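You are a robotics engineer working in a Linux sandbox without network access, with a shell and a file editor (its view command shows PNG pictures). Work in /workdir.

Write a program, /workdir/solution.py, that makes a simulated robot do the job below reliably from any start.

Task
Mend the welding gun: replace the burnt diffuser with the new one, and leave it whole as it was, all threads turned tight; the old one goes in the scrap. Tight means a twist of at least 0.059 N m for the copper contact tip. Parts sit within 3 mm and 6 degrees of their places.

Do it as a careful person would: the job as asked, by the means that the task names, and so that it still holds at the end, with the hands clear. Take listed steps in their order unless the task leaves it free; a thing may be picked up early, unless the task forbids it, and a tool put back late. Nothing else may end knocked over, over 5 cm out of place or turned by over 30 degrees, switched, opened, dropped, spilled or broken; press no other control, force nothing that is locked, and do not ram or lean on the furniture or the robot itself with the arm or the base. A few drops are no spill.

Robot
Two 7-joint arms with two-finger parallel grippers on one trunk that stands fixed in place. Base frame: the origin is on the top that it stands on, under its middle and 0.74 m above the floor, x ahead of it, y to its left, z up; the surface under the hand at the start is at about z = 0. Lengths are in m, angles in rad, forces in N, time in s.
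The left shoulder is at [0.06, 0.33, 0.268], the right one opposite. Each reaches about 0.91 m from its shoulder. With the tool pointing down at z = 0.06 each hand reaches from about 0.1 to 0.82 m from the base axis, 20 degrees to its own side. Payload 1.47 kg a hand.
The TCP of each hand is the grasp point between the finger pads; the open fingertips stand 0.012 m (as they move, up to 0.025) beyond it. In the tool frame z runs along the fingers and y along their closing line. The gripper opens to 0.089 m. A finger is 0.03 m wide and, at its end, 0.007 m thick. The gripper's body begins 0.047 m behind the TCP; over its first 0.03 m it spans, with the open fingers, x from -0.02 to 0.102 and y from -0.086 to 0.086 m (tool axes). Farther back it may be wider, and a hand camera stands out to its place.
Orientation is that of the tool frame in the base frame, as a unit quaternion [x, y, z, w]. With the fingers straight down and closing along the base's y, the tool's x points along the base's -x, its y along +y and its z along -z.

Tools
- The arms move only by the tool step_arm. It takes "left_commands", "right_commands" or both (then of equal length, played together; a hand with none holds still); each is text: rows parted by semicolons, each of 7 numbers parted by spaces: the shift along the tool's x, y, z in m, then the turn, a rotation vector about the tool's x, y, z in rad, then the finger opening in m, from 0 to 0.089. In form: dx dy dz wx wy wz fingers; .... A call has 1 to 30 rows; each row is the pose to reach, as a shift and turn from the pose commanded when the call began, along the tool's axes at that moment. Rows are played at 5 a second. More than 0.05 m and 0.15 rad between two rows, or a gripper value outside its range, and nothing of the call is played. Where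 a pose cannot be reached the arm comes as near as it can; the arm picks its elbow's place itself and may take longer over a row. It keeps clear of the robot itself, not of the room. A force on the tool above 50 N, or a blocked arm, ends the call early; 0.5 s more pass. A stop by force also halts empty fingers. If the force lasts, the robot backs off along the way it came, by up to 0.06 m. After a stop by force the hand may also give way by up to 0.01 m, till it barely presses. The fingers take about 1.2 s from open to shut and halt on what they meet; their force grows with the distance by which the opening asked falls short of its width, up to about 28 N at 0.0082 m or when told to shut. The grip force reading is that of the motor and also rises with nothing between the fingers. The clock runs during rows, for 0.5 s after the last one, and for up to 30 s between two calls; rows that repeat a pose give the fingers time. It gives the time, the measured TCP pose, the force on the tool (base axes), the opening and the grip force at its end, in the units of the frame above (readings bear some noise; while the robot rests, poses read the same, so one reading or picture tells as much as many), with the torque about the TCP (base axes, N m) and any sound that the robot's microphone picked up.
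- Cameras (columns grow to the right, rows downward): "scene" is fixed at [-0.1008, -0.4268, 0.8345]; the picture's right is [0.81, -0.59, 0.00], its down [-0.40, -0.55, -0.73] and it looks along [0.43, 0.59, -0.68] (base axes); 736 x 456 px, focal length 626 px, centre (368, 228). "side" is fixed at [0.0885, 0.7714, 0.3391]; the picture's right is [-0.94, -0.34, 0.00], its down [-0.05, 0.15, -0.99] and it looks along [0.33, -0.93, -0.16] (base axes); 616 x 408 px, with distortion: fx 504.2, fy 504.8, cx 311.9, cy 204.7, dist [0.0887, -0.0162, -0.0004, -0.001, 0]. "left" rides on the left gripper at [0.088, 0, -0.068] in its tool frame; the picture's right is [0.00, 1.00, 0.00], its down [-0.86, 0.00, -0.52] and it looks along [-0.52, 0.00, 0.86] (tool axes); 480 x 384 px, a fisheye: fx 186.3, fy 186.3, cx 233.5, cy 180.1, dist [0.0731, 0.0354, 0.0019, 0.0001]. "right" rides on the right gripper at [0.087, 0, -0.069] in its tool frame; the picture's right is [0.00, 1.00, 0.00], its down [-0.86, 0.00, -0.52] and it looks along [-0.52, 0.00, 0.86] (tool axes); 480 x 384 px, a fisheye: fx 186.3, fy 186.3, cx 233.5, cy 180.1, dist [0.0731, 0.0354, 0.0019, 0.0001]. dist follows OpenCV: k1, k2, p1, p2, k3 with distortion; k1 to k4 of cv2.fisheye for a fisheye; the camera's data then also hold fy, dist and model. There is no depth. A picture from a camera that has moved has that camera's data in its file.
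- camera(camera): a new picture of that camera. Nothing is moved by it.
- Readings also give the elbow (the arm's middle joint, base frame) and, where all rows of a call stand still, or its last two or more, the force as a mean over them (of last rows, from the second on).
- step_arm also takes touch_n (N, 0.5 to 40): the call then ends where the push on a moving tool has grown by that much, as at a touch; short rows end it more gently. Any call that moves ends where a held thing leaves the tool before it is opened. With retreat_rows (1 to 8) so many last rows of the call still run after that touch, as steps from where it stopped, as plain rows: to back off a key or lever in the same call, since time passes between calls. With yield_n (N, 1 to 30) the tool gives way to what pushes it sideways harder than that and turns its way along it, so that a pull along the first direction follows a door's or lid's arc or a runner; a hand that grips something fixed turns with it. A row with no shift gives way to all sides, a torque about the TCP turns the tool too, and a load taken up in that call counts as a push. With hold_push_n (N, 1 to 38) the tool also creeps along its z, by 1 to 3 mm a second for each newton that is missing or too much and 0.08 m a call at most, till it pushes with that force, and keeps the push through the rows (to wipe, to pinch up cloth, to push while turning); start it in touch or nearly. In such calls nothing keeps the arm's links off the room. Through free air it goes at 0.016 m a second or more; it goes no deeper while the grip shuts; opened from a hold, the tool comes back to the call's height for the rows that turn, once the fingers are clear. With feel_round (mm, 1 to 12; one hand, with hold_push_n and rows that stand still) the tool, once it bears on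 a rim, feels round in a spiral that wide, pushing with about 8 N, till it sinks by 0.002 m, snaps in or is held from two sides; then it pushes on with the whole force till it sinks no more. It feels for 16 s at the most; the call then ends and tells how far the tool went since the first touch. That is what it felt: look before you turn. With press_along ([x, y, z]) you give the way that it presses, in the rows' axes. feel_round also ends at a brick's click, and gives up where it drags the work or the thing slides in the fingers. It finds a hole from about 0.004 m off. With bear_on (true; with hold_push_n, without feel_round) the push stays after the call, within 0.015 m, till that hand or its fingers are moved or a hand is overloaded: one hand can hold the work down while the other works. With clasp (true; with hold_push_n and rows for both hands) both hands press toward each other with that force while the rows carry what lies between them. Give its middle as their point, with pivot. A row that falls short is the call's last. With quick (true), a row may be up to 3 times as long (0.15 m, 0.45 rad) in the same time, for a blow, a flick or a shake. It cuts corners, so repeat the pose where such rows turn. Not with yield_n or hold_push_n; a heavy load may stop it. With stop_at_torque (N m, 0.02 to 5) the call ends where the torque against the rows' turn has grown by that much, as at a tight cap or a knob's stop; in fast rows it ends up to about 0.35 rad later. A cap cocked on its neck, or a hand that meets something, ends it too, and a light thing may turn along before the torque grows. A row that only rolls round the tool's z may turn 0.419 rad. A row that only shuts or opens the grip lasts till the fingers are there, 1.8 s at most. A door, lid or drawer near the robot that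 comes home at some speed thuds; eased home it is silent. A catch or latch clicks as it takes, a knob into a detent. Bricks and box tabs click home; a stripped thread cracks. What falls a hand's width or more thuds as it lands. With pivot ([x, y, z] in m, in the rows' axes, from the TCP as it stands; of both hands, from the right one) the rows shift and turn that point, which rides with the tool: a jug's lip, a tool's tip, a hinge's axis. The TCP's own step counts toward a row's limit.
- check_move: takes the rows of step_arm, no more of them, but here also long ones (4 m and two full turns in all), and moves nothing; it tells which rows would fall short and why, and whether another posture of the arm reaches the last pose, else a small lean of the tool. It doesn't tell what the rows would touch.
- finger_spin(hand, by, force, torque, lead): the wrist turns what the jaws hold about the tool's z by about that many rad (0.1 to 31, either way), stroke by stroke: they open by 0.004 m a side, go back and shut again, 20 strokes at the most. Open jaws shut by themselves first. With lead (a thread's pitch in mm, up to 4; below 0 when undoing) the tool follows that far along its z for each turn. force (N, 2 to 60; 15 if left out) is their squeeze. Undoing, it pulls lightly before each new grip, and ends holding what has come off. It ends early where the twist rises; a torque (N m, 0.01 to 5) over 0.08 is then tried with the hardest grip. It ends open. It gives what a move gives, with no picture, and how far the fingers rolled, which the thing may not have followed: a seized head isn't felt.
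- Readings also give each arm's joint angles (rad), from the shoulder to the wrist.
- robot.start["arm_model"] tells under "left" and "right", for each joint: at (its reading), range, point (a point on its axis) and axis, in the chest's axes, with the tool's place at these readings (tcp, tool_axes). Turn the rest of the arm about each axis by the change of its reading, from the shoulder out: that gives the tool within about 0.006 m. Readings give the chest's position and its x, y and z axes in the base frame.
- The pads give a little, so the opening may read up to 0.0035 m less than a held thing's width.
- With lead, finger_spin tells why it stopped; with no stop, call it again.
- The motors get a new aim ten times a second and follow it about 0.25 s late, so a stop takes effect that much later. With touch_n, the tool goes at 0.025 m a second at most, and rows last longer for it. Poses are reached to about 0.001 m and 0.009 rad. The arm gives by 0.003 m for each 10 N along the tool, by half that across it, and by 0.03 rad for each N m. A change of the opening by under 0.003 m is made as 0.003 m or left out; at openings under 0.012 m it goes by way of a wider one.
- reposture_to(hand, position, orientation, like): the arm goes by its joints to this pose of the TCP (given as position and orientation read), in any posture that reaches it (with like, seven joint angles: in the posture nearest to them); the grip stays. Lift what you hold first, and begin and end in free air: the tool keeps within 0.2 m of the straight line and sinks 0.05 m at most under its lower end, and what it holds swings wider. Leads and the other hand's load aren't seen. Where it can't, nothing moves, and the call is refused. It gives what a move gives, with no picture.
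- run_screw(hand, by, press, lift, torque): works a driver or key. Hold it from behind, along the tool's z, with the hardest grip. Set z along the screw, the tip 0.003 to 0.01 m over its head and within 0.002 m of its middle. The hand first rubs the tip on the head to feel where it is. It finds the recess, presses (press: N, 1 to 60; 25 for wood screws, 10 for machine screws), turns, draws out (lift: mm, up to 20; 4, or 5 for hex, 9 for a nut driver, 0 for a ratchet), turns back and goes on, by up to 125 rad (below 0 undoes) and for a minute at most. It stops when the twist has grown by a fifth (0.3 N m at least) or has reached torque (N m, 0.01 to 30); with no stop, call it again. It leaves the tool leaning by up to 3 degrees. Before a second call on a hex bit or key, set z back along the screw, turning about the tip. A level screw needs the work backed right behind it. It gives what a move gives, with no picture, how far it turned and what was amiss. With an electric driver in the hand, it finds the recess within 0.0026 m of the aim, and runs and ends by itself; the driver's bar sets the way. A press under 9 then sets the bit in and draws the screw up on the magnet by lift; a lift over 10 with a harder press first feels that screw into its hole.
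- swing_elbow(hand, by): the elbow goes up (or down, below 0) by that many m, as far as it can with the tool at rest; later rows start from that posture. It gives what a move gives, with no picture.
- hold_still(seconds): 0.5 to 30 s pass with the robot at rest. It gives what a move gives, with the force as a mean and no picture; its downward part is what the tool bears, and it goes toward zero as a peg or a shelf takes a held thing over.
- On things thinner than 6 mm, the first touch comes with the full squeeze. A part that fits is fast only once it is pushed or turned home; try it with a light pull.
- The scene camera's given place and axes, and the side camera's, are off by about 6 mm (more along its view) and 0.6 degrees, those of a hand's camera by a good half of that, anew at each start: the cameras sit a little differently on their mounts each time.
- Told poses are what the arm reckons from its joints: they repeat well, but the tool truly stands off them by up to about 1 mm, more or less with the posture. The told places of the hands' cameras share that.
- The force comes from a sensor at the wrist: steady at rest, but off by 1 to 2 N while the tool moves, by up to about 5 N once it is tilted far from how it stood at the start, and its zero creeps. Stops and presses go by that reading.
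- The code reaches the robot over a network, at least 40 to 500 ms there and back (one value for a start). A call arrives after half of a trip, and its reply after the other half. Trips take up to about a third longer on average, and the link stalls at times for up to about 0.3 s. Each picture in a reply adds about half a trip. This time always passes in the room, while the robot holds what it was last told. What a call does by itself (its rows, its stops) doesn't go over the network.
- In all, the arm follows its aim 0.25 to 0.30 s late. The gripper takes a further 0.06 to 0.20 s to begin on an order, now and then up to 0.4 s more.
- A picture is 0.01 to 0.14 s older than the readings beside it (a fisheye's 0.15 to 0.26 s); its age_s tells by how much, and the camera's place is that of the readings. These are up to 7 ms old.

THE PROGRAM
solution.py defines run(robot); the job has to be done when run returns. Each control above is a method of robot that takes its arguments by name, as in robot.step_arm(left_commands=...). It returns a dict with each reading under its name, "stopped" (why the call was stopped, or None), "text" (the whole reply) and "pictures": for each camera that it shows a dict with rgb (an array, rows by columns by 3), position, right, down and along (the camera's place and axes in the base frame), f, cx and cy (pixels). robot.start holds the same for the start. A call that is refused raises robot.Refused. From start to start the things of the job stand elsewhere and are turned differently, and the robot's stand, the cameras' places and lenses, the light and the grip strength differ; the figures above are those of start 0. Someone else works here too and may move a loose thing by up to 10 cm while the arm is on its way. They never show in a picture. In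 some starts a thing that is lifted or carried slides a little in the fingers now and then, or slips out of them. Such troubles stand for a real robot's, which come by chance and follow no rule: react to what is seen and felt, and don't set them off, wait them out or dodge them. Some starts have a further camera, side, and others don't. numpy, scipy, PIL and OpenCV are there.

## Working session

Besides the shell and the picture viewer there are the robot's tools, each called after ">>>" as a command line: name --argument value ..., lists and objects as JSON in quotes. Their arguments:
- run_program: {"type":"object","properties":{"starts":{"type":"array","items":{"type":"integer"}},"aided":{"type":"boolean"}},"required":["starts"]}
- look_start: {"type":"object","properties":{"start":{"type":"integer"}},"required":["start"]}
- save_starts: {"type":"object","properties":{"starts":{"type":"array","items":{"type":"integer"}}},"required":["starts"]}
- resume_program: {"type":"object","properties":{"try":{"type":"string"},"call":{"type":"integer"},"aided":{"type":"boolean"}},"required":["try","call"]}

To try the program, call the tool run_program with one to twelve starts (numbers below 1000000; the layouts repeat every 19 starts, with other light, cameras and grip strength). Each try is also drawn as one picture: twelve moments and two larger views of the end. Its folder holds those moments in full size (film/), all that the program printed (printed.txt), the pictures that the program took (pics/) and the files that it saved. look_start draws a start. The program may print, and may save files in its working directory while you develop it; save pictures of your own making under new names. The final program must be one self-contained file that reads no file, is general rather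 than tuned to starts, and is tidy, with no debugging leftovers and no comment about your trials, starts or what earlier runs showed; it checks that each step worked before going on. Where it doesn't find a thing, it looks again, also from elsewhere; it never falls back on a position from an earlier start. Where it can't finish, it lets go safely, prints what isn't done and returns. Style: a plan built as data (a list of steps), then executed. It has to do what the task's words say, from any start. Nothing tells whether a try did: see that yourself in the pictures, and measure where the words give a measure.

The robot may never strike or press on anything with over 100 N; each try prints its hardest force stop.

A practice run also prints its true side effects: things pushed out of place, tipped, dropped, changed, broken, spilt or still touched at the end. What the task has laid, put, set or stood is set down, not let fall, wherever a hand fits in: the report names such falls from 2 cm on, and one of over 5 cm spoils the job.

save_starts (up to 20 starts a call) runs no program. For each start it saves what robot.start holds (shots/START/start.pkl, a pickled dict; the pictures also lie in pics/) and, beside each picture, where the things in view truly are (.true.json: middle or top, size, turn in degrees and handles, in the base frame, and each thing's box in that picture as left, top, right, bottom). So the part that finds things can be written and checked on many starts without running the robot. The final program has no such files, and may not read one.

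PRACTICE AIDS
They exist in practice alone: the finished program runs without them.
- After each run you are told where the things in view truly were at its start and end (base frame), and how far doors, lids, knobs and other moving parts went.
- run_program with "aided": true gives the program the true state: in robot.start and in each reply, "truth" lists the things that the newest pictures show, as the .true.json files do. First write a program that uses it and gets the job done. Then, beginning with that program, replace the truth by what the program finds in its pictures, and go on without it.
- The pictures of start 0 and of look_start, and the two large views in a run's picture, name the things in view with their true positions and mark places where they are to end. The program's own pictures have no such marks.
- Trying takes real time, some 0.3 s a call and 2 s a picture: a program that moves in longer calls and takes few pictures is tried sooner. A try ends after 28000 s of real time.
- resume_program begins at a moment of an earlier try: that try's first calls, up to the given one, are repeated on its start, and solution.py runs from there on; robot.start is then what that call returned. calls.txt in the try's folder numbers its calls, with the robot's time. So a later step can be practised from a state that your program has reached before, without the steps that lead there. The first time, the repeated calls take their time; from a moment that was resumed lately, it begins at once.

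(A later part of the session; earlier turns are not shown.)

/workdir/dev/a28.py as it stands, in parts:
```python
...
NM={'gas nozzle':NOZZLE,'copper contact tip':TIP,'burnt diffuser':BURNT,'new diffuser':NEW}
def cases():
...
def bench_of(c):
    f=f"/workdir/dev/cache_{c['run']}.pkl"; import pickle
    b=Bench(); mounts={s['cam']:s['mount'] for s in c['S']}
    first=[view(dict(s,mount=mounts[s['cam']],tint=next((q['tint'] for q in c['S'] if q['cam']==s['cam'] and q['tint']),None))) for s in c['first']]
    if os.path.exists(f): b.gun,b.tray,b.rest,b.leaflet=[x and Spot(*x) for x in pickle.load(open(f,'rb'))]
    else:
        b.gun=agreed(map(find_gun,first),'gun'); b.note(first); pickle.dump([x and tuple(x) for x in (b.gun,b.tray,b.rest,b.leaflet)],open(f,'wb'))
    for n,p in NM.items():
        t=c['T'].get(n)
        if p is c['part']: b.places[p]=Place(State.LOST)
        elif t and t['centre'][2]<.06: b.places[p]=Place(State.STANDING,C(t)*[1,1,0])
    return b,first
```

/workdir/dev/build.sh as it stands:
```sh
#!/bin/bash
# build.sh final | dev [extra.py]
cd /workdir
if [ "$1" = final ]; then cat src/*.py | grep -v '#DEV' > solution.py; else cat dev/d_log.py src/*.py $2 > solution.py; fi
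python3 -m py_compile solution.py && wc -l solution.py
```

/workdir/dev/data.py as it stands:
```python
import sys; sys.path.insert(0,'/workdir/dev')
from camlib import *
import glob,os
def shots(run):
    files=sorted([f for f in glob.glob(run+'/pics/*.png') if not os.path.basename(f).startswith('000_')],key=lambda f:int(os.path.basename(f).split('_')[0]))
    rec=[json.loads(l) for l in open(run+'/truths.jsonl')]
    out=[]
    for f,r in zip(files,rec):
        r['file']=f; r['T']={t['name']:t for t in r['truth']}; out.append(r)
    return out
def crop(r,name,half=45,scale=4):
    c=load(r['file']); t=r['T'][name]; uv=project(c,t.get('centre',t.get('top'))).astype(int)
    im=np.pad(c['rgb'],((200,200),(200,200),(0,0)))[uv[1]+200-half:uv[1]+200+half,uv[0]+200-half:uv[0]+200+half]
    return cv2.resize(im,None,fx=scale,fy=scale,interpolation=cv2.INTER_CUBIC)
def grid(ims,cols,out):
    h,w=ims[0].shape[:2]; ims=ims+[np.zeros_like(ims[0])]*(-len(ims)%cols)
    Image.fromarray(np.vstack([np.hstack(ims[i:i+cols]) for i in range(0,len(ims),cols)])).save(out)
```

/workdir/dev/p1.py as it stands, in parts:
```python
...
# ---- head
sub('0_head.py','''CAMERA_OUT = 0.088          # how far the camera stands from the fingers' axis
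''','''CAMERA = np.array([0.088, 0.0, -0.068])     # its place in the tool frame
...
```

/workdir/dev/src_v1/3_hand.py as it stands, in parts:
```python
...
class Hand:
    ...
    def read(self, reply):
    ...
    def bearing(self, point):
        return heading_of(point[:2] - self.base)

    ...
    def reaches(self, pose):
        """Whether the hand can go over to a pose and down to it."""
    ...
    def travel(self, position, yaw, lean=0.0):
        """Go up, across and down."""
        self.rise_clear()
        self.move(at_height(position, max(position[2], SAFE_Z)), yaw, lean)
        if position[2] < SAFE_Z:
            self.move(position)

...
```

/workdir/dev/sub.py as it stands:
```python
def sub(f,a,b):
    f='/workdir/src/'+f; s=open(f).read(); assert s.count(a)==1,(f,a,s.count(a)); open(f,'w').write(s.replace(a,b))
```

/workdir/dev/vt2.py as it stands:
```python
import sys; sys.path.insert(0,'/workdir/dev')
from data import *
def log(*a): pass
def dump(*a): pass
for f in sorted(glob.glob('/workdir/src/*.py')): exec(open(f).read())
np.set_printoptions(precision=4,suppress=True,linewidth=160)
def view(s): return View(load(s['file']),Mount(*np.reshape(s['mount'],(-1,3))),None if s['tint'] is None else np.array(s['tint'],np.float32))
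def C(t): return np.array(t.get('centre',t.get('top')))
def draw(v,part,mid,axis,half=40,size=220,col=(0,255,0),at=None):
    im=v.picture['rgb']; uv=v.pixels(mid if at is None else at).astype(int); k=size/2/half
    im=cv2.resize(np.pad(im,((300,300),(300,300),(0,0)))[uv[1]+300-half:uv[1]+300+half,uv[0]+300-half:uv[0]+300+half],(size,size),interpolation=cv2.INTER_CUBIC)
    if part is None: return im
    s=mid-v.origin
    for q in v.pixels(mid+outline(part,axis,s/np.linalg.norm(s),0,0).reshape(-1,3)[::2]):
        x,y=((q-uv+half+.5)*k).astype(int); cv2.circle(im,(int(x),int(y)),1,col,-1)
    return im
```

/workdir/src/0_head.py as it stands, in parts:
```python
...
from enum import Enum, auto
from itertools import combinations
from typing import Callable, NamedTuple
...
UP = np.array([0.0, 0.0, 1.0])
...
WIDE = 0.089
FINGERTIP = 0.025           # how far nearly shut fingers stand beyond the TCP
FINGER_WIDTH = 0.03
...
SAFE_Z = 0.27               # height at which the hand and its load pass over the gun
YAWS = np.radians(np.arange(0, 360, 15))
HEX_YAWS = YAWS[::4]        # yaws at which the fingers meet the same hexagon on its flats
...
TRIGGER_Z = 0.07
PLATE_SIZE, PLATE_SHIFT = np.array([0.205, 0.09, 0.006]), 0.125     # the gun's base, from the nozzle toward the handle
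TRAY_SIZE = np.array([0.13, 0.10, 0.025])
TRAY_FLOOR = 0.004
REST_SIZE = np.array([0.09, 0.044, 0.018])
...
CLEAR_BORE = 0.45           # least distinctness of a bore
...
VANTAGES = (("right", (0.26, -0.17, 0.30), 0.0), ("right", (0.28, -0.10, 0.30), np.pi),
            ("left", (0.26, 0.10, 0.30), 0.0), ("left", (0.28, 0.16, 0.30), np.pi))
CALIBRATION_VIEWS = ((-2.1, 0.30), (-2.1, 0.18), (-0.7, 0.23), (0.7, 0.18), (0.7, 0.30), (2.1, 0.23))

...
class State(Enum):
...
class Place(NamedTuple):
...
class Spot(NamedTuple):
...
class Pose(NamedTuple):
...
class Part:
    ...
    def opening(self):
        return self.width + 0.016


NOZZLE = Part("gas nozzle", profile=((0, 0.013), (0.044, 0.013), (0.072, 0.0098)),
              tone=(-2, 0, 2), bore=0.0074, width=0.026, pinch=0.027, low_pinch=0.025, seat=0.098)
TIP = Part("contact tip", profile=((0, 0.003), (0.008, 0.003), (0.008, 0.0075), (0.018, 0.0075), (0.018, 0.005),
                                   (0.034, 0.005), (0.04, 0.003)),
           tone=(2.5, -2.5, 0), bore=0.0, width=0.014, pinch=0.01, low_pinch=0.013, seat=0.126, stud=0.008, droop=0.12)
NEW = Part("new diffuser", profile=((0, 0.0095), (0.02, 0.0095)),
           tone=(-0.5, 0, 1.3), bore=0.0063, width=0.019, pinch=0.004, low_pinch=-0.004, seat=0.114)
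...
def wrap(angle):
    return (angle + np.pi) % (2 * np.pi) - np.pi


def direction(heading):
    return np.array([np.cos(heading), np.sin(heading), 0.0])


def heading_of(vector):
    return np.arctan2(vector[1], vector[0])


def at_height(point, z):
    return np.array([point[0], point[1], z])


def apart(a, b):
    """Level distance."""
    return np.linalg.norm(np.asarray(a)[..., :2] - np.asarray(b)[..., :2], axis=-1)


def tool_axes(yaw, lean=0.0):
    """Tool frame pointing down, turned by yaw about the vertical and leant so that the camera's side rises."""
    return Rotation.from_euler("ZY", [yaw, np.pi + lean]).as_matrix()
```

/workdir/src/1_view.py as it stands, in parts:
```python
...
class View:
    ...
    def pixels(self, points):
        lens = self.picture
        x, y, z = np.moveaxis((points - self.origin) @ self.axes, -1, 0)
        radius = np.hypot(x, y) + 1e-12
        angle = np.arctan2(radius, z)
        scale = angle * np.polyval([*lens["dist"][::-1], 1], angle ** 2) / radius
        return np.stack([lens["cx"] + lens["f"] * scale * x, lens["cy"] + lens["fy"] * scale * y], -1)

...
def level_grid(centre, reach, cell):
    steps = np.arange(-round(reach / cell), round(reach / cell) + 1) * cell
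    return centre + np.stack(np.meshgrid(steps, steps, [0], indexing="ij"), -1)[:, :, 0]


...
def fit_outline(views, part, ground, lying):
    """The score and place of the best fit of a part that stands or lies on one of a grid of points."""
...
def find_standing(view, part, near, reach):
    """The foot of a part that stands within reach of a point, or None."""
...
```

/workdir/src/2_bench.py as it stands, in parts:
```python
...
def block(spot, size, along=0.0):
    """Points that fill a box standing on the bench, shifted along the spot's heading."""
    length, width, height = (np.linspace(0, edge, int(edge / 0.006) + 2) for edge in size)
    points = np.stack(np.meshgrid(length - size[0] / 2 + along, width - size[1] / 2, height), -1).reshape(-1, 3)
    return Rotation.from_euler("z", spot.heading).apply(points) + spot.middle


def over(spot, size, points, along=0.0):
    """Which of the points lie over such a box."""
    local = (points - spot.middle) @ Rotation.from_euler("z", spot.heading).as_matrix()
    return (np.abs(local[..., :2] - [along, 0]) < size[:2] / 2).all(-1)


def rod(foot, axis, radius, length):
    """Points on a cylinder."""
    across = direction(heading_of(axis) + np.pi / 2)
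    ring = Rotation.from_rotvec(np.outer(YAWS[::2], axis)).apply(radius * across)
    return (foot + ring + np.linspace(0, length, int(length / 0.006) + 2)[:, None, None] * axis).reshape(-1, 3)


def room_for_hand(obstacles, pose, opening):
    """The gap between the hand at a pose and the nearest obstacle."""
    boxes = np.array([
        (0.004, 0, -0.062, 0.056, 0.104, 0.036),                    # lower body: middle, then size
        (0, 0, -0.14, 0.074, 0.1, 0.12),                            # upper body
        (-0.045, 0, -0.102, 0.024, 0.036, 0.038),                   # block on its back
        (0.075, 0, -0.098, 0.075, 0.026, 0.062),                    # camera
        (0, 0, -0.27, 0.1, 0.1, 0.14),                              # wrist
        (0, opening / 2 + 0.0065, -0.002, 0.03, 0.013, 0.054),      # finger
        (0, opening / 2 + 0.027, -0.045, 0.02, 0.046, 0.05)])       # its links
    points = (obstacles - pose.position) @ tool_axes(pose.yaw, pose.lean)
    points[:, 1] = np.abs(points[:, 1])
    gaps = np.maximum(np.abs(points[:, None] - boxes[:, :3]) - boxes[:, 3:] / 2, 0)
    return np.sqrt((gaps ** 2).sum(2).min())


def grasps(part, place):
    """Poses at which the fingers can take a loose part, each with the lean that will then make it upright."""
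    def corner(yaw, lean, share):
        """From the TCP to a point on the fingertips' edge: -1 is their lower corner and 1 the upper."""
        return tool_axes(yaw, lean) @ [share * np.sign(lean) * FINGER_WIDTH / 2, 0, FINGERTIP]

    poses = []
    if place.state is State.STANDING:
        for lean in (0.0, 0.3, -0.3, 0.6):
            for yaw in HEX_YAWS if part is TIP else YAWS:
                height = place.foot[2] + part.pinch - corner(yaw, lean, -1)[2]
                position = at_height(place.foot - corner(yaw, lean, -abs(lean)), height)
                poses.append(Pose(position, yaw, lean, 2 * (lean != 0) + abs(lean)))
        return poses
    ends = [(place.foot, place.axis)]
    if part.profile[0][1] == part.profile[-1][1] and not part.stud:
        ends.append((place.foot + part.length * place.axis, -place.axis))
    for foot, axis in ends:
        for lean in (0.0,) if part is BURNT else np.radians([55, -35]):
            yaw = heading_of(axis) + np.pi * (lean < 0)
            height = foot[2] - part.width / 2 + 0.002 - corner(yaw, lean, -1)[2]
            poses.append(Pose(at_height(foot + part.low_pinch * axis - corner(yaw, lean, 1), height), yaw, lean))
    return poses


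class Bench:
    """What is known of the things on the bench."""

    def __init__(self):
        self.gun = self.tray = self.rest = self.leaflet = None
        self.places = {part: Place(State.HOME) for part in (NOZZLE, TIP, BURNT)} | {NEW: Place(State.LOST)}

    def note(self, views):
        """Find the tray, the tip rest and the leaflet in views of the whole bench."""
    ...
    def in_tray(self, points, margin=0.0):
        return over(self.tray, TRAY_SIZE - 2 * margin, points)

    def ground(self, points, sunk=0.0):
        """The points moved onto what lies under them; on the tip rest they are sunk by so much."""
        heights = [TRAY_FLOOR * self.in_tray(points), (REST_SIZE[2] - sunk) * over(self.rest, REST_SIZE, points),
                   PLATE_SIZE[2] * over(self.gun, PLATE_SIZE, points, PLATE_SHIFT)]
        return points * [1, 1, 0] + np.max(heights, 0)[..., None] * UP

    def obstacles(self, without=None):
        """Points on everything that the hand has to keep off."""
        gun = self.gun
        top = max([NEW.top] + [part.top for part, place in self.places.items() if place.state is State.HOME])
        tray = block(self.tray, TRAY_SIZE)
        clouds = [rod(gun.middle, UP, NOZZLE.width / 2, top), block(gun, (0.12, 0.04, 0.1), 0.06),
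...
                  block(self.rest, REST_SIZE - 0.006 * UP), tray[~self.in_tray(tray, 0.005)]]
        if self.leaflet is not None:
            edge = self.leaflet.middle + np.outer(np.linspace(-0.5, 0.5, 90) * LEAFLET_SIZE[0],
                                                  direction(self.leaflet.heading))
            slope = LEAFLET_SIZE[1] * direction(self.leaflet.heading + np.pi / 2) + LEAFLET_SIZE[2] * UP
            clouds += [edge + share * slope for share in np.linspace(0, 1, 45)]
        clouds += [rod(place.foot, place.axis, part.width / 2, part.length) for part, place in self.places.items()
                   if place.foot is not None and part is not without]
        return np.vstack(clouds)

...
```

```bash
cd /workdir; cat > dev/p3.py <<'EOF'
import sys; sys.path.insert(0,'/workdir/dev')
from sub import sub
sub('0_head.py','''CLEAR_OUTLINE = 0.4         # least distinctness of an outline
''','''CLEAR_OUTLINE = 0.8         # distinctness of an outline that leaves no doubt
FAINT_OUTLINE = 0.55        # and of one that is worth a try
''')
sub('0_head.py','''CALIBRATION_VIEWS =''','''DETOURS = (0.0, 0.08, -0.07)    # forward shifts of the vantage points for looking again
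CALIBRATION_VIEWS =''')
sub('0_head.py','''YAWS = np.radians''','''ROOM = 0.004                # least gap between the hand and other things
LEANS = np.radians([55, -35])   # furthest leans at which the hand keeps off the bench, a quarter turn apart
YAWS = np.radians''')
s=open('/workdir/src/2_bench.py').read()
i=s.index('def grasps'); j=s.index('class Bench')
s=s[:i]+'''def fingertips(yaw, lean, share):
    """From the TCP to a point on the fingertips' edge: -1 is their lower corner and 1 the upper."""
    return tool_axes(yaw, lean) @ [share * np.sign(lean) * FINGER_WIDTH / 2, 0, FINGERTIP]


def standing_grasps(part, place):
    """Poses that take a standing part; the hand leans only if there is no room otherwise."""
    return [Pose(at_height(place.foot - fingertips(yaw, lean, -abs(lean)),
                           place.foot[2] + part.pinch - fingertips(yaw, lean, -1)[2]),
                 yaw, lean, part.opening, 2 * (lean != 0) + abs(lean))
            for lean in (0.0, 0.3, -0.3, 0.6) for yaw in (HEX_YAWS if part is TIP else YAWS)]


def righting_grasps(part, place):
    """Poses that take a lying part at such a lean that the opposite lean makes it upright."""
    middle = part.middle(place)
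    poses = []
    for axis in (place.axis, -place.axis) if part is NEW else (place.axis,):
        for lean in LEANS:
            yaw = heading_of(axis) + np.pi * (lean < 0)
            position = middle + (part.low_pinch - part.length / 2) * axis - fingertips(yaw, lean, 1)
            height = middle[2] - part.width / 2 + 0.002 - fingertips(yaw, lean, -1)[2]
            poses.append(Pose(at_height(position, height), yaw, lean, part.opening))
    return poses


def plain_grasps(part, place):
    """Poses that take a lying part from straight above, at any angle to it and anywhere along it."""
    poses = []
    for turn in YAWS:
        yaw, slant = heading_of(place.axis) + turn, abs(np.sin(turn))
        span = part.length * slant + part.width * abs(np.cos(turn))
        for along, rise, gap in product((0, -0.4, 0.4), (0, 0.25), (0.014, 0.007)):
            position = part.middle(place) + along * (slant < 0.1) * part.length * direction(heading_of(place.axis))
            cost = abs(np.sin(2 * turn)) + 0.5 * slant + abs(along) + 2 * rise - 50 * gap
            if span + gap <= WIDE:
                poses.append(Pose(position + (FINGERTIP + 0.002 + (rise - 0.5) * part.width) * UP, yaw, 0.0, span + gap, cost))
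    return poses


'''+s[j:]
s=s.replace('def room_for_hand(obstacles, pose, opening):','def room_for_hand(obstacles, pose):').replace('(0, opening / 2 + 0.0065, -0.002, 0.03, 0.013, 0.054),      # finger','(0, pose.opening / 2 + 0.0065, -0.002, 0.03, 0.013, 0.054), # finger').replace('(0, opening / 2 + 0.027, -0.045, 0.02, 0.046, 0.05)])       # its links','(0, pose.opening / 2 + 0.027, -0.045, 0.02, 0.046, 0.05)])  # its links')
open('/workdir/src/2_bench.py','w').write(s)
sub('0_head.py','from itertools import combinations','from itertools import combinations, product')
sub('0_head.py','''        return self.width + 0.016
''','''        return self.width + 0.016

    def middle(self, place):
        return place.foot + self.length / 2 * place.axis
''')
EOF
python3 dev/p3.py; cd dev; cat > h28.py <<'EOF'
from a28 import *
for name in NM:
  for c in cases():
    t=c['T'].get(name)
    if c['name']!=name or not t or t['centre'][2]<0: continue
    part=c['part']; b,first=bench_of(c); ob=b.obstacles(); m=C(t)
    if t['tilt']%180<20:
        pl=Place(State.STANDING,m-part.length/2*UP); r=[room_for_hand(ob,p) for p in standing_grasps(part,pl)]; print(c['run'],name[:6],'standing',round(max(r)*1e3),sum(x>ROOM for x in r)); continue
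    if len(c['close'])==2 and not(c['run'],name) in(('69','gas nozzle'),('58','copper contact tip')): pl=fit_outline([view(s) for s in c['close']],part,b.ground(level_grid(m,.004,.002)),True)[1]
    else: a=direction(np.radians(t['yaw']-90)); pl=Place(State.LYING,m-a*part.length/2,a)
    ob=ob[apart(ob,m)<.35]
    r=[round(room_for_hand(ob,p)*1e3) for p in righting_grasps(part,pl)]; P=plain_grasps(part,pl); q=np.array([room_for_hand(ob,p) for p in P]); k=np.argmin([p.cost-100*min(x,.02) for p,x in zip(P,q)])
    print(c['run'],name[:6],'right',r,'plain',round(q.max()*1e3,1),(q>ROOM).sum(),'/',len(P),f'best: room {q[k]*1e3:.0f} turn {np.degrees(wrap(P[k].yaw-heading_of(pl.axis))):.0f} open {P[k].opening:.3f}')
EOF
time python3 h28.py
```

```text
58 gas no standing 11 5
59 gas no right [90, 90] plain 114.7 240 / 240 best: room 74 turn 0 open 0.040
60 gas no right [0, 0] plain 47.9 236 / 240 best: room 35 turn 0 open 0.040
61 gas no right [0, 0] plain 0.5 0 / 240 best: room 0 turn 0 open 0.040
62 gas no right [0, 0] plain 5.9 4 / 240 best: room 5 turn 0 open 0.040
63 gas no right [5, 0] plain 30.8 152 / 240 best: room 26 turn -180 open 0.040
64 gas no right [44, 44] plain 46.5 240 / 240 best: room 27 turn 0 open 0.040
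65 gas no right [0, 0] plain 2.5 0 / 240 best: room 0 turn 0 open 0.040
66 gas no right [0, 0] plain 0.0 0 / 240 best: room 0 turn 0 open 0.040
67 gas no right [0, 0] plain 2.5 0 / 240 best: room 0 turn 0 open 0.040
68 gas no right [5, 4] plain 40.3 216 / 240 best: room 36 turn 0 open 0.040
69 gas no right [2, 2] plain 0.0 0 / 240 best: room 0 turn 0 open 0.040
58 copper right [0, 0] plain 0.0 0 / 288 best: room 0 turn 0 open 0.028
59 copper right [0, 0] plain 25.5 70 / 288 best: room 23 turn -180 open 0.028
60 copper right [0, 0] plain 2.9 0 / 288 best: room 0 turn 0 open 0.028
61 copper standing 9 4
62 copper right [0, 0] plain 1.5 0 / 288 best: room 0 turn 0 open 0.028
63 copper standing 12 4
64 copper right [0, 0] plain 0.0 0 / 288 best: room 0 turn 0 open 0.028
65 copper standing 0 0
66 copper right [0, 0] plain 13.1 20 / 288 best: room 13 turn -180 open 0.028
67 copper right [8, 8] plain 11.5 264 / 288 best: room 8 turn 0 open 0.028
68 copper standing 9 3
69 copper right [0, 0] plain 0.0 0 / 288 best: room 0 turn 0 open 0.028
58 burnt  right [0, 0] plain 3.0 0 / 288 best: room 0 turn 0 open 0.033
59 burnt  right [162, 162] plain 131.0 288 / 288 best: room 68 turn 0 open 0.033
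60 burnt  right [14, 27] plain 69.6 288 / 288 best: room 61 turn 0 open 0.033
61 burnt  right [36, 46] plain 88.0 288 / 288 best: room 67 turn 0 open 0.033
62 burnt  right [0, 0] plain 0.9 0 / 288 best: room 0 turn 0 open 0.033
63 burnt  standing 28 89
64 burnt  standing 23 40
65 burnt  standing 5 1
66 burnt  standing 13 20
67 burnt  right [7, 16] plain 30.8 288 / 288 best: room 26 turn 0 open 0.033
68 burnt  standing 13 12
69 burnt  right [1, 6] plain 20.1 288 / 288 best: room 17 turn 0 open 0.033
58 new di right [0, 0, 0, 0] plain 0.0 0 / 288 best: room 0 turn 0 open 0.033
59 new di right [0, 0, 0, 0] plain 4.2 6 / 288 best: room 0 turn 0 open 0.033
60 new di standing 68 94
61 new di standing 6 4
62 new di right [128, 127, 12, 17] plain 129.0 288 / 288 best: room 75 turn 0 open 0.033
64 new di standing 0 0
65 new di right [0, 0, 0, 0] plain 0.0 0 / 288 best: room 0 turn 0 open 0.033
67 new di right [5, 8, 30, 30] plain 46.6 288 / 288 best: room 22 turn 0 open 0.033
68 new di right [0, 0, 13, 12] plain 9.8 8 / 288 best: room 9 turn -180 open 0.033
69 new di right [186, 186, 81, 84] plain 167.0 288 / 288 best: room 136 turn 0 open 0.033
real	0m30.613s
user	0m30.262s
sys	0m0.178s
```

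```bash
cd /workdir; cat > dev/p4.py <<'EOF'
import sys; sys.path.insert(0,'/workdir/dev')
from sub import sub
s=open('/workdir/src/2_bench.py').read()
i=s.index('def plain_grasps'); j=s.index('class Bench')
s=s[:i]+'''def any_grasps(part, place):
    """Poses that take a lying part anyhow, only to move it; best across its middle and from straight above."""
    middle, poses = part.middle(place), []
    for turn, lean, end, rise, gap in product(YAWS, (0.0, 0.55, -0.55, 0.95), (0, -1, 1), (0, 0.25), (0.014, 0.006)):
        yaw, slant = heading_of(place.axis) + turn, abs(np.sin(turn))
        opening = part.length * slant + part.width * abs(np.cos(turn)) + gap
        shift = end * max(0.4 * part.length * (slant < 0.1), 0.011 * (lean == 0))
        corner = middle + shift * direction(yaw) + (0.002 + (rise - 0.5) * part.width) * UP
        cost = abs(np.sin(2 * turn)) + 0.5 * slant + abs(lean) + 0.4 * abs(end) + 2 * rise - 50 * gap
        if opening <= WIDE:
            poses.append(Pose(corner - fingertips(yaw, lean, -1), yaw, lean, opening, cost))
    return poses


'''+s[j:]
i=s.index('    boxes = np.array(['); j=s.index('    points = (obstacles - pose')
s=s[:i]+'''    jaw = pose.opening / 2
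    boxes = np.array([
        (0.004, 0, -0.062, 0.056, 0.104, 0.036),            # lower body: middle, then size
        (0, 0, -0.14, 0.074, 0.1, 0.12),                    # upper body
        (-0.045, 0, -0.102, 0.024, 0.036, 0.038),           # block on its back
        (0.075, 0, -0.098, 0.075, 0.026, 0.062),            # camera
        (0, 0, -0.27, 0.1, 0.1, 0.14),                      # wrist
        (0, jaw + 0.0042, 0.018, 0.03, 0.0084, 0.014),      # fingertip
        (0, jaw + 0.0065, -0.009, 0.03, 0.013, 0.04),       # finger
        (0, jaw + 0.027, -0.045, 0.02, 0.046, 0.05)])       # its links
'''+s[j:]
s=s.replace('block(gun, (0.12, 0.04, 0.1), 0.06)','block(gun, (0.12, 0.026, 0.1), 0.06)')
open('/workdir/src/2_bench.py','w').write(s)
EOF
python3 dev/p4.py; cd dev; sed -i 's/plain_grasps/any_grasps/; s/k=np.argmin(\[p.cost-100\*min(x,.02) /k=np.argmin([p.cost+99*(x<.002)-100*min(x,.02) /; s/(q>ROOM)/(q>.002)/; s/open {P\[k\].opening:.3f}/open {P[k].opening:.3f} lean {P[k].lean}/' h28.py;  time python3 h28.py | awk '$0!~/plain [0-9][0-9]/'
cat > i28.py <<'EOF'
from a28 import *
ims=[]
for c in cases()[::16]:
    b,first=bench_of(c); g=b.gun
    for s in [q for q in c['S'] if q['tag']=='calibrate'][1:12:5][:2]:
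        v=view(dict(s,mount=[q for q in c['S'] if q['cam']==s['cam']][-1]['mount'])); im=cv2.resize(v.picture['rgb'],None,fx=1,fy=1).copy()
        for spot,size,al in ((g,(0.12,0.026,0.1),.06),(g,(0.14,0.044,0.08),.19),(g,PLATE_SIZE,PLATE_SHIFT)):
            R=Rotation.from_euler('z',spot.heading); cs=np.array([[-1,-1],[1,-1],[1,1],[-1,1],[-1,-1]])*np.array(size[:2])/2+[al,0]
            pts=np.vstack([np.linspace(a,b_,20) for a,b_ in zip(cs,cs[1:])]); P=R.apply(np.c_[pts,np.full(len(pts),size[2])])+spot.middle
            cv2.polylines(im,[v.pixels(P).round().astype(np.int32)],False,(0,255,0),1)
        ims.append(im)
grid(ims,3,'../view/i28.png')
EOF
python3 i28.py
```

```text
58 gas no standing 11 11
65 gas no right [0, 0] plain 7.6 26 / 960 best: room 3 turn -90 open 0.086 lean 0.0
67 gas no right [0, 0] plain 6.9 30 / 960 best: room 2 turn 0 open 0.032 lean 0.0
69 gas no right [2, 2] plain 8.5 29 / 960 best: room 5 turn -180 open 0.040 lean -0.55
58 copper right [0, 0] plain 0.0 0 / 1152 best: room 0 turn 0 open 0.028 lean 0.0
61 copper standing 9 4
62 copper right [0, 0] plain 8.5 30 / 1152 best: room 5 turn -180 open 0.028 lean 0.55
63 copper standing 12 4
64 copper right [0, 0] plain 4.9 24 / 1152 best: room 3 turn -105 open 0.056 lean -0.55
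65 copper standing 1 0
68 copper standing 9 3
69 copper right [0, 0] plain 5.2 31 / 1152 best: room 2 turn 0 open 0.020 lean 0.55
63 burnt  standing 30 89
64 burnt  standing 23 40
65 burnt  standing 5 1
66 burnt  standing 13 23
68 burnt  standing 13 12
58 new di right [0, 0, 0, 0] plain 2.3 13 / 1152 best: room 2 turn 0 open 0.025 lean 0.95
59 new di right [0, 0, 0, 0] plain 9.4 56 / 1152 best: room 4 turn 15 open 0.038 lean 0.0
60 new di standing 68 94
61 new di standing 10 6
64 new di standing 0 0
65 new di right [0, 0, 0, 0] plain 2.8 3 / 1152 best: room 3 turn 60 open 0.033 lean 0.95
real	1m35.334s
user	1m35.005s
sys	0m0.148s
```

View /workdir/view/i28.png

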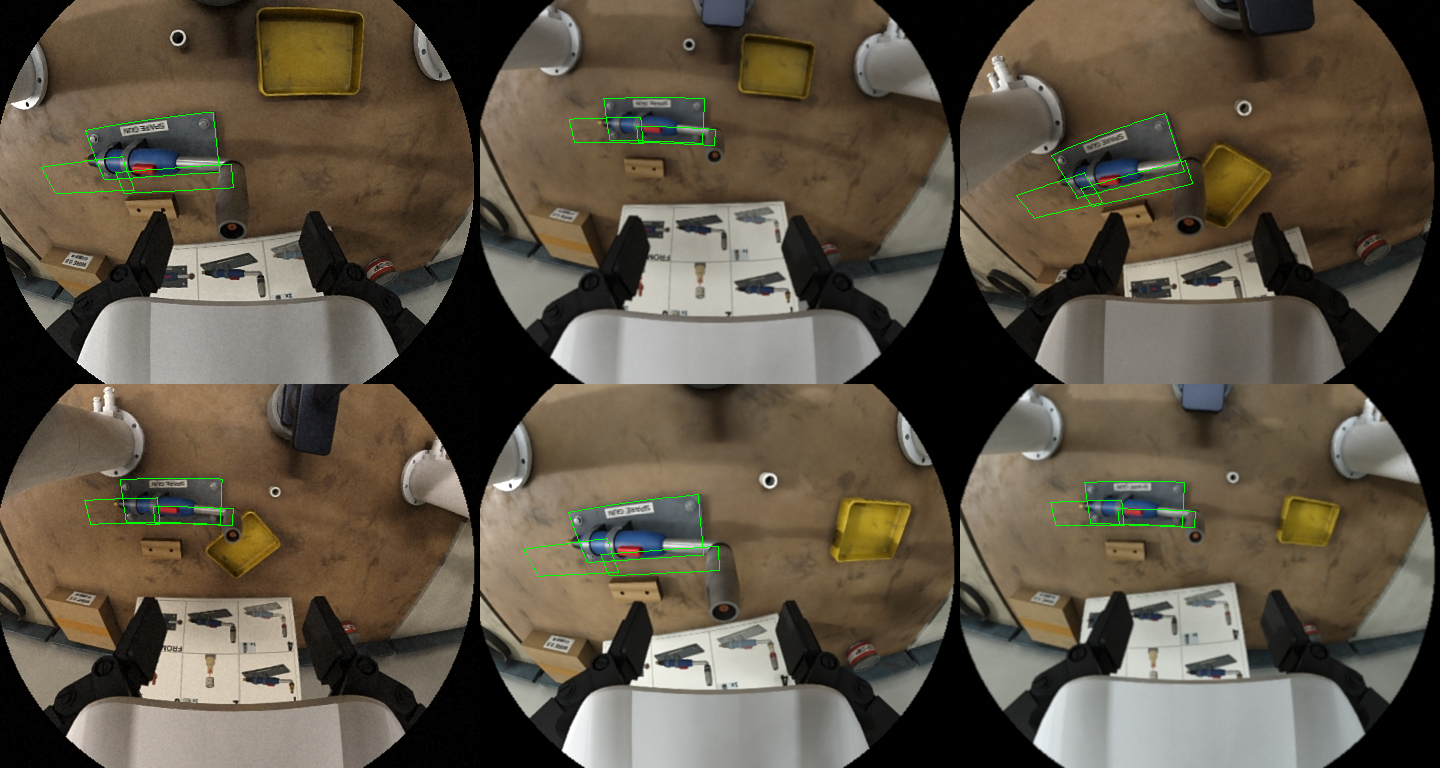

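```bash
cd /workdir/dev; cat > i28.py <<'EOF'
from a28 import *
ims=[]
c=cases()[0]; b,first=bench_of(c); g=b.gun; T=c['S'][4]['T']['gas nozzle']; g=Spot(C(T)*[1,1,0],-np.pi/2)
u,z=np.meshgrid(np.arange(-.04,.28,.0005),np.arange(.18,-.01,-.0005)); P=g.middle+u[...,None]*direction(g.heading)+z[...,None]*UP
S=[q for q in c['S'] if q['tag']=='calibrate']
V=[view(dict(s,mount=[q for q in c['S'] if q['cam']==s['cam']][-1]['mount'])) for s in S]
V.sort(key=lambda v:(v.origin[0]-g.middle[0])/(v.origin[2]-.06))
for v in (V[0],V[-1]):
    im=cv2.remap(v.picture['rgb'],v.pixels(P).astype(np.float32),None,cv2.INTER_CUBIC).copy()
    for k in np.arange(0,.18,.02): y=int((.18-k)/.0005); im[y,::6]=(0,255,0); cv2.putText(im,f'{k:.2f}',(0,y),0,.35,(255,255,0))
    for k in np.arange(0,.28,.02): x=int((k+.04)/.0005); im[::6,x]=(0,255,0); cv2.putText(im,f'{k:.2f}',(x,10),0,.35,(255,255,0))
    ims.append(im)
grid(ims,2,'../view/i28.png')
EOF
python3 i28.py
```

```text
Traceback (most recent call last):
  File "/workdir/dev/i28.py", line 11, in <module>
    for k in np.arange(0,.28,.02): x=int((k+.04)/.0005); im[::6,x]=(0,255,0); cv2.putText(im,f'{k:.2f}',(x,10),0,.35,(255,255,0))
                                                         ~~^^^^^^^
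IndexError: index 640 is out of bounds for axis 1 with size 640
```

View /workdir/view/i28.png

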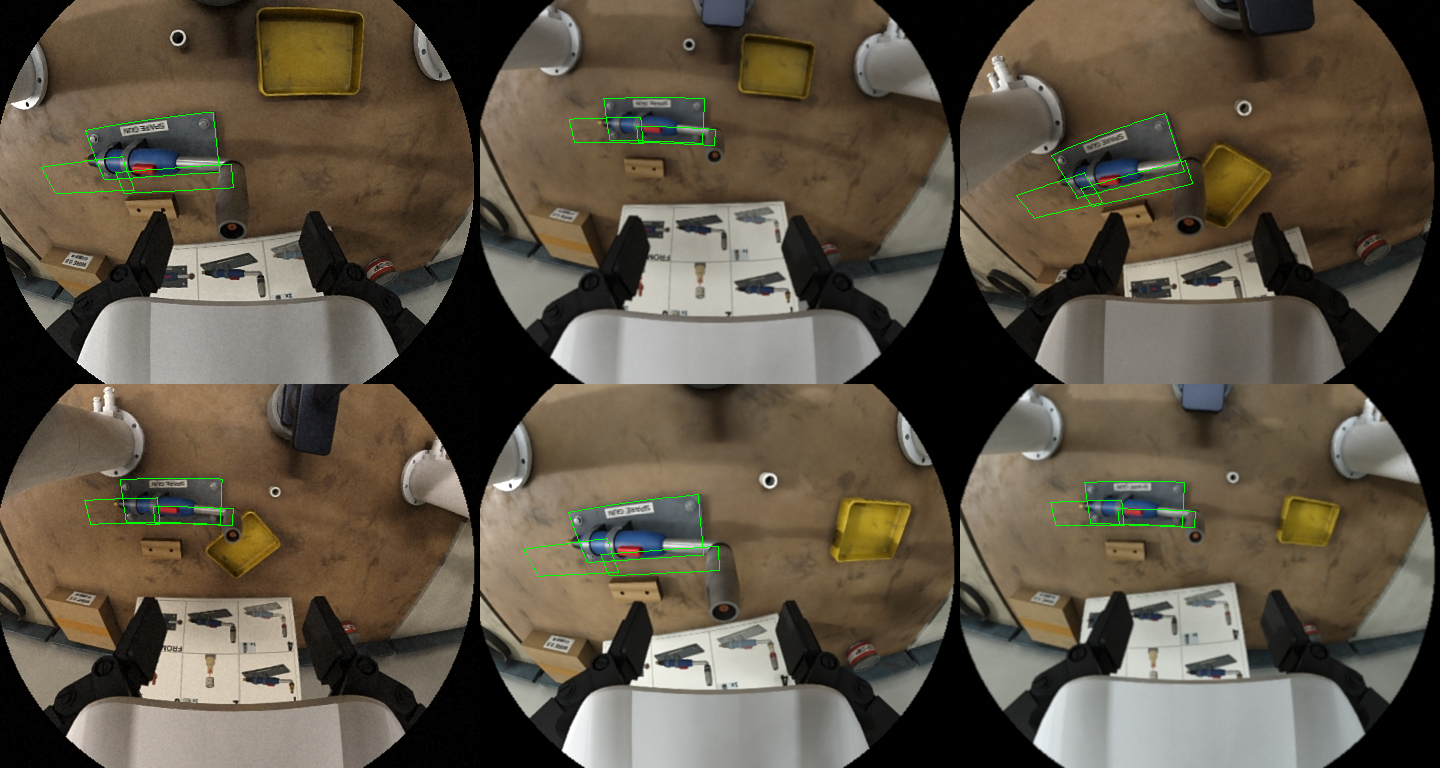

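```bash
cd /workdir/dev; sed -i 's/np.arange(0,.28,.02)/np.arange(0,.27,.02)/' i28.py; python3 i28.py
```

```text
(no output)
```

View /workdir/view/i28.png

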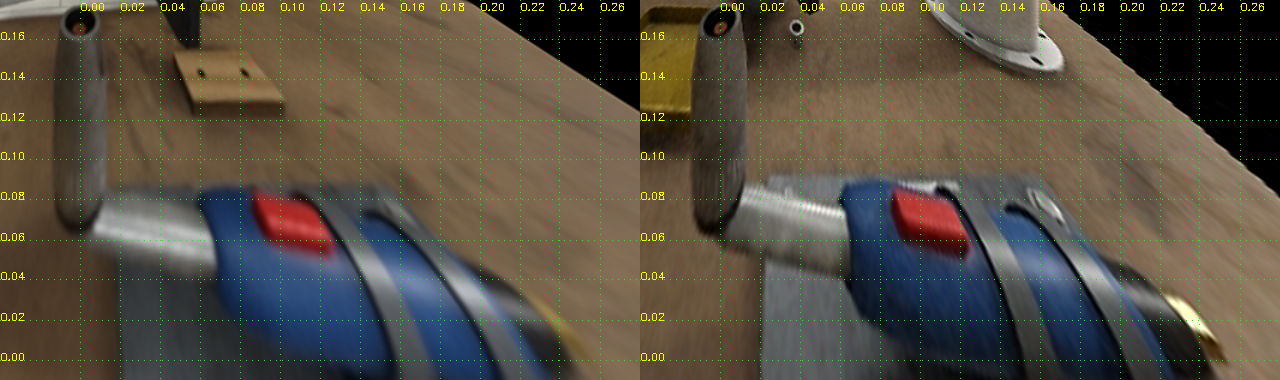

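```bash
cd /workdir; cat > dev/p5.py <<'EOF'
import sys; sys.path.insert(0,'/workdir/dev')
from sub import sub
sub('2_bench.py','''        clouds = [rod(gun.middle, UP, NOZZLE.width / 2, top), block(gun, (0.12, 0.026, 0.1), 0.06),
                  block(gun, (0.14, 0.044, 0.08), 0.19), block(gun, PLATE_SIZE, PLATE_SHIFT),
                  block(self.rest, REST_SIZE - 0.006 * UP), tray[~self.in_tray(tray, 0.005)]]
''','''        clouds = [rod(gun.middle, UP, NOZZLE.width / 2, top), block(self.rest, REST_SIZE - 0.003 * UP),
                  tray[~self.in_tray(tray, 0.005)], *(block(gun, *box) for box in (PLATE, *HANDLE))]
''')
sub('2_bench.py','''PLATE_SIZE[2] * over(self.gun, PLATE_SIZE, points, PLATE_SHIFT)]''','''PLATE[0][2] * over(points, self.gun, *PLATE)]''')
sub('2_bench.py','over(self.rest, REST_SIZE, points)','over(points, self.rest, REST_SIZE)')
sub('2_bench.py','over(self.tray, TRAY_SIZE - 2 * margin, points)','over(points, self.tray, TRAY_SIZE - 2 * margin)')
sub('2_bench.py','def over(spot, size, points, along=0.0):','def over(points, spot, size, along=0.0):')
sub('2_bench.py','< size[:2] / 2).all(-1)','< np.divide(size[:2], 2)).all(-1)')
sub('0_head.py','''PLATE_SIZE, PLATE_SHIFT = np.array([0.205, 0.09, 0.006]), 0.125     # the gun's base, from the nozzle toward the handle
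''','''PLATE = ((0.205, 0.09, 0.006), 0.125)     # boxes round the gun: size, and distance from the nozzle
HANDLE = (((0.07, 0.02, 0.084), 0.035), ((0.08, 0.042, 0.08), 0.1), ((0.11, 0.046, 0.064), 0.195))
''')
EOF
python3 dev/p5.py; cat > dev/x3.py <<'EOF'
def run(robot):
    job=Job(robot); h=job.use(job.hands['left']); h.travel(np.array([.28,.1,.27]),h.bearing(np.array([.28,.1]))+np.pi)
    for p in ((.16,.08),(.2,-.1),(.28,.1),(.38,.2),(.38,0),(.4,-.12)):
        p=np.array([*p,.03]); o=[]
        for lean in LEANS:
            o.append(''.join('#' if h.reaches(Pose(p,h.bearing(p)+k*np.pi/6,lean)) else '.' for k in range(1,12)))
        print(p[:2],round(float(apart(p,h.base)),2),*o)
EOF
dev/build.sh dev dev/x3.py
```

```text
1313 solution.py
```

>>> run_program --starts '[1]' --aided true

```text
start 1: the program ran to its end; ended at 39 s after 134 calls; force stops 0; side effects: none; picture: runs/036_start1/film.png
truly, at the start (base frame, m): new diffuser middle [0.086, -0.052, 0.01], turned 109.0 degrees; copper contact tip middle [0.225, 0.0, 0.146], turned -90.0 degrees; gas nozzle middle [0.225, 0.0, 0.134], turned -90.0 degrees; scrap top [0.11, 0.102, 0.004], turned -88.0 degrees; tip rest middle [0.33, -0.15, 0.009], turned -90.0 degrees; leaflet middle [0.526, -0.012, 0.133], turned -84.0 degrees
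truly, at the end (base frame, m): new diffuser middle [0.086, -0.052, 0.01], turned 109.0 degrees; copper contact tip middle [0.225, 0.0, 0.146], turned -90.0 degrees; gas nozzle middle [0.225, 0.0, 0.134], turned -90.0 degrees; scrap top [0.11, 0.102, 0.004], turned -88.0 degrees; scrap tray middle [0.11, 0.102, 0.013], turned -88.0 degrees; leaflet middle [0.526, -0.012, 0.133], turned -84.0 degrees; tip rest middle [0.33, -0.15, 0.009], turned -90.0 degrees; welding wire carton middle [0.59, -0.46, 0.03], turned -94.0 degrees
[0.16 0.08] 0.27 ####...#.## .#.#######.
[ 0.2 -0.1] 0.45 #######.#.. ###########
[0.28 0.1 ] 0.32 #####.##### ###########
[0.38 0.2 ] 0.35 #####.##### ###########
[0.38 0.  ] 0.46 ########### ###########
[ 0.4  -0.12] 0.56 .########.. ####...####
```

```bash
cd /workdir/dev; cat > g28.py <<'EOF'
from vt2 import *
for n,p in (('new diffuser',NEW),('gas nozzle',NOZZLE)):
  a=[]
  for r in sorted(glob.glob('/workdir/runs/02[457]_*')+glob.glob('/workdir/runs/030_*')):
    for s in shots(r):
        t=s['T'].get(n)
        if s['tag']=='still_stands' and t and apart(C(t),s['tcp'])<.012 and t['centre'][2]<.05 and t['tilt']<10:
            foot=C(t)-p.length/2*UP; f=find_standing(view(s),p,foot,.03)
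            if f is None: print('none',s['file']); continue
            a.append((*(np.array(s['R']).T@(f-foot))[:2]*1e3,s['tcp'][2]-p.grip))
  a=np.array(a)
  for low in (0,1):
        b=a[(a[:,2]<.02)==low]; print(n,low,len(b),'mean',b[:,:2].mean(0).round(1),'sd',b[:,:2].std(0).round(1),'max',np.abs(b[:,:2]).max(0).round(1))
EOF
python3 g28.py
```

```text
new diffuser 0 30 mean [-0.1 -0. ] sd [0.8 0.8] max [2.3 1.8]
new diffuser 1 26 mean [0.2 0. ] sd [0.8 0.9] max [2.6 1.9]
gas nozzle 0 48 mean [-0.3  0.1] sd [0.7 0.8] max [1.8 1.7]
gas nozzle 1 23 mean [-0.1  0.1] sd [0.9 0.9] max [1.7 1.8]
```

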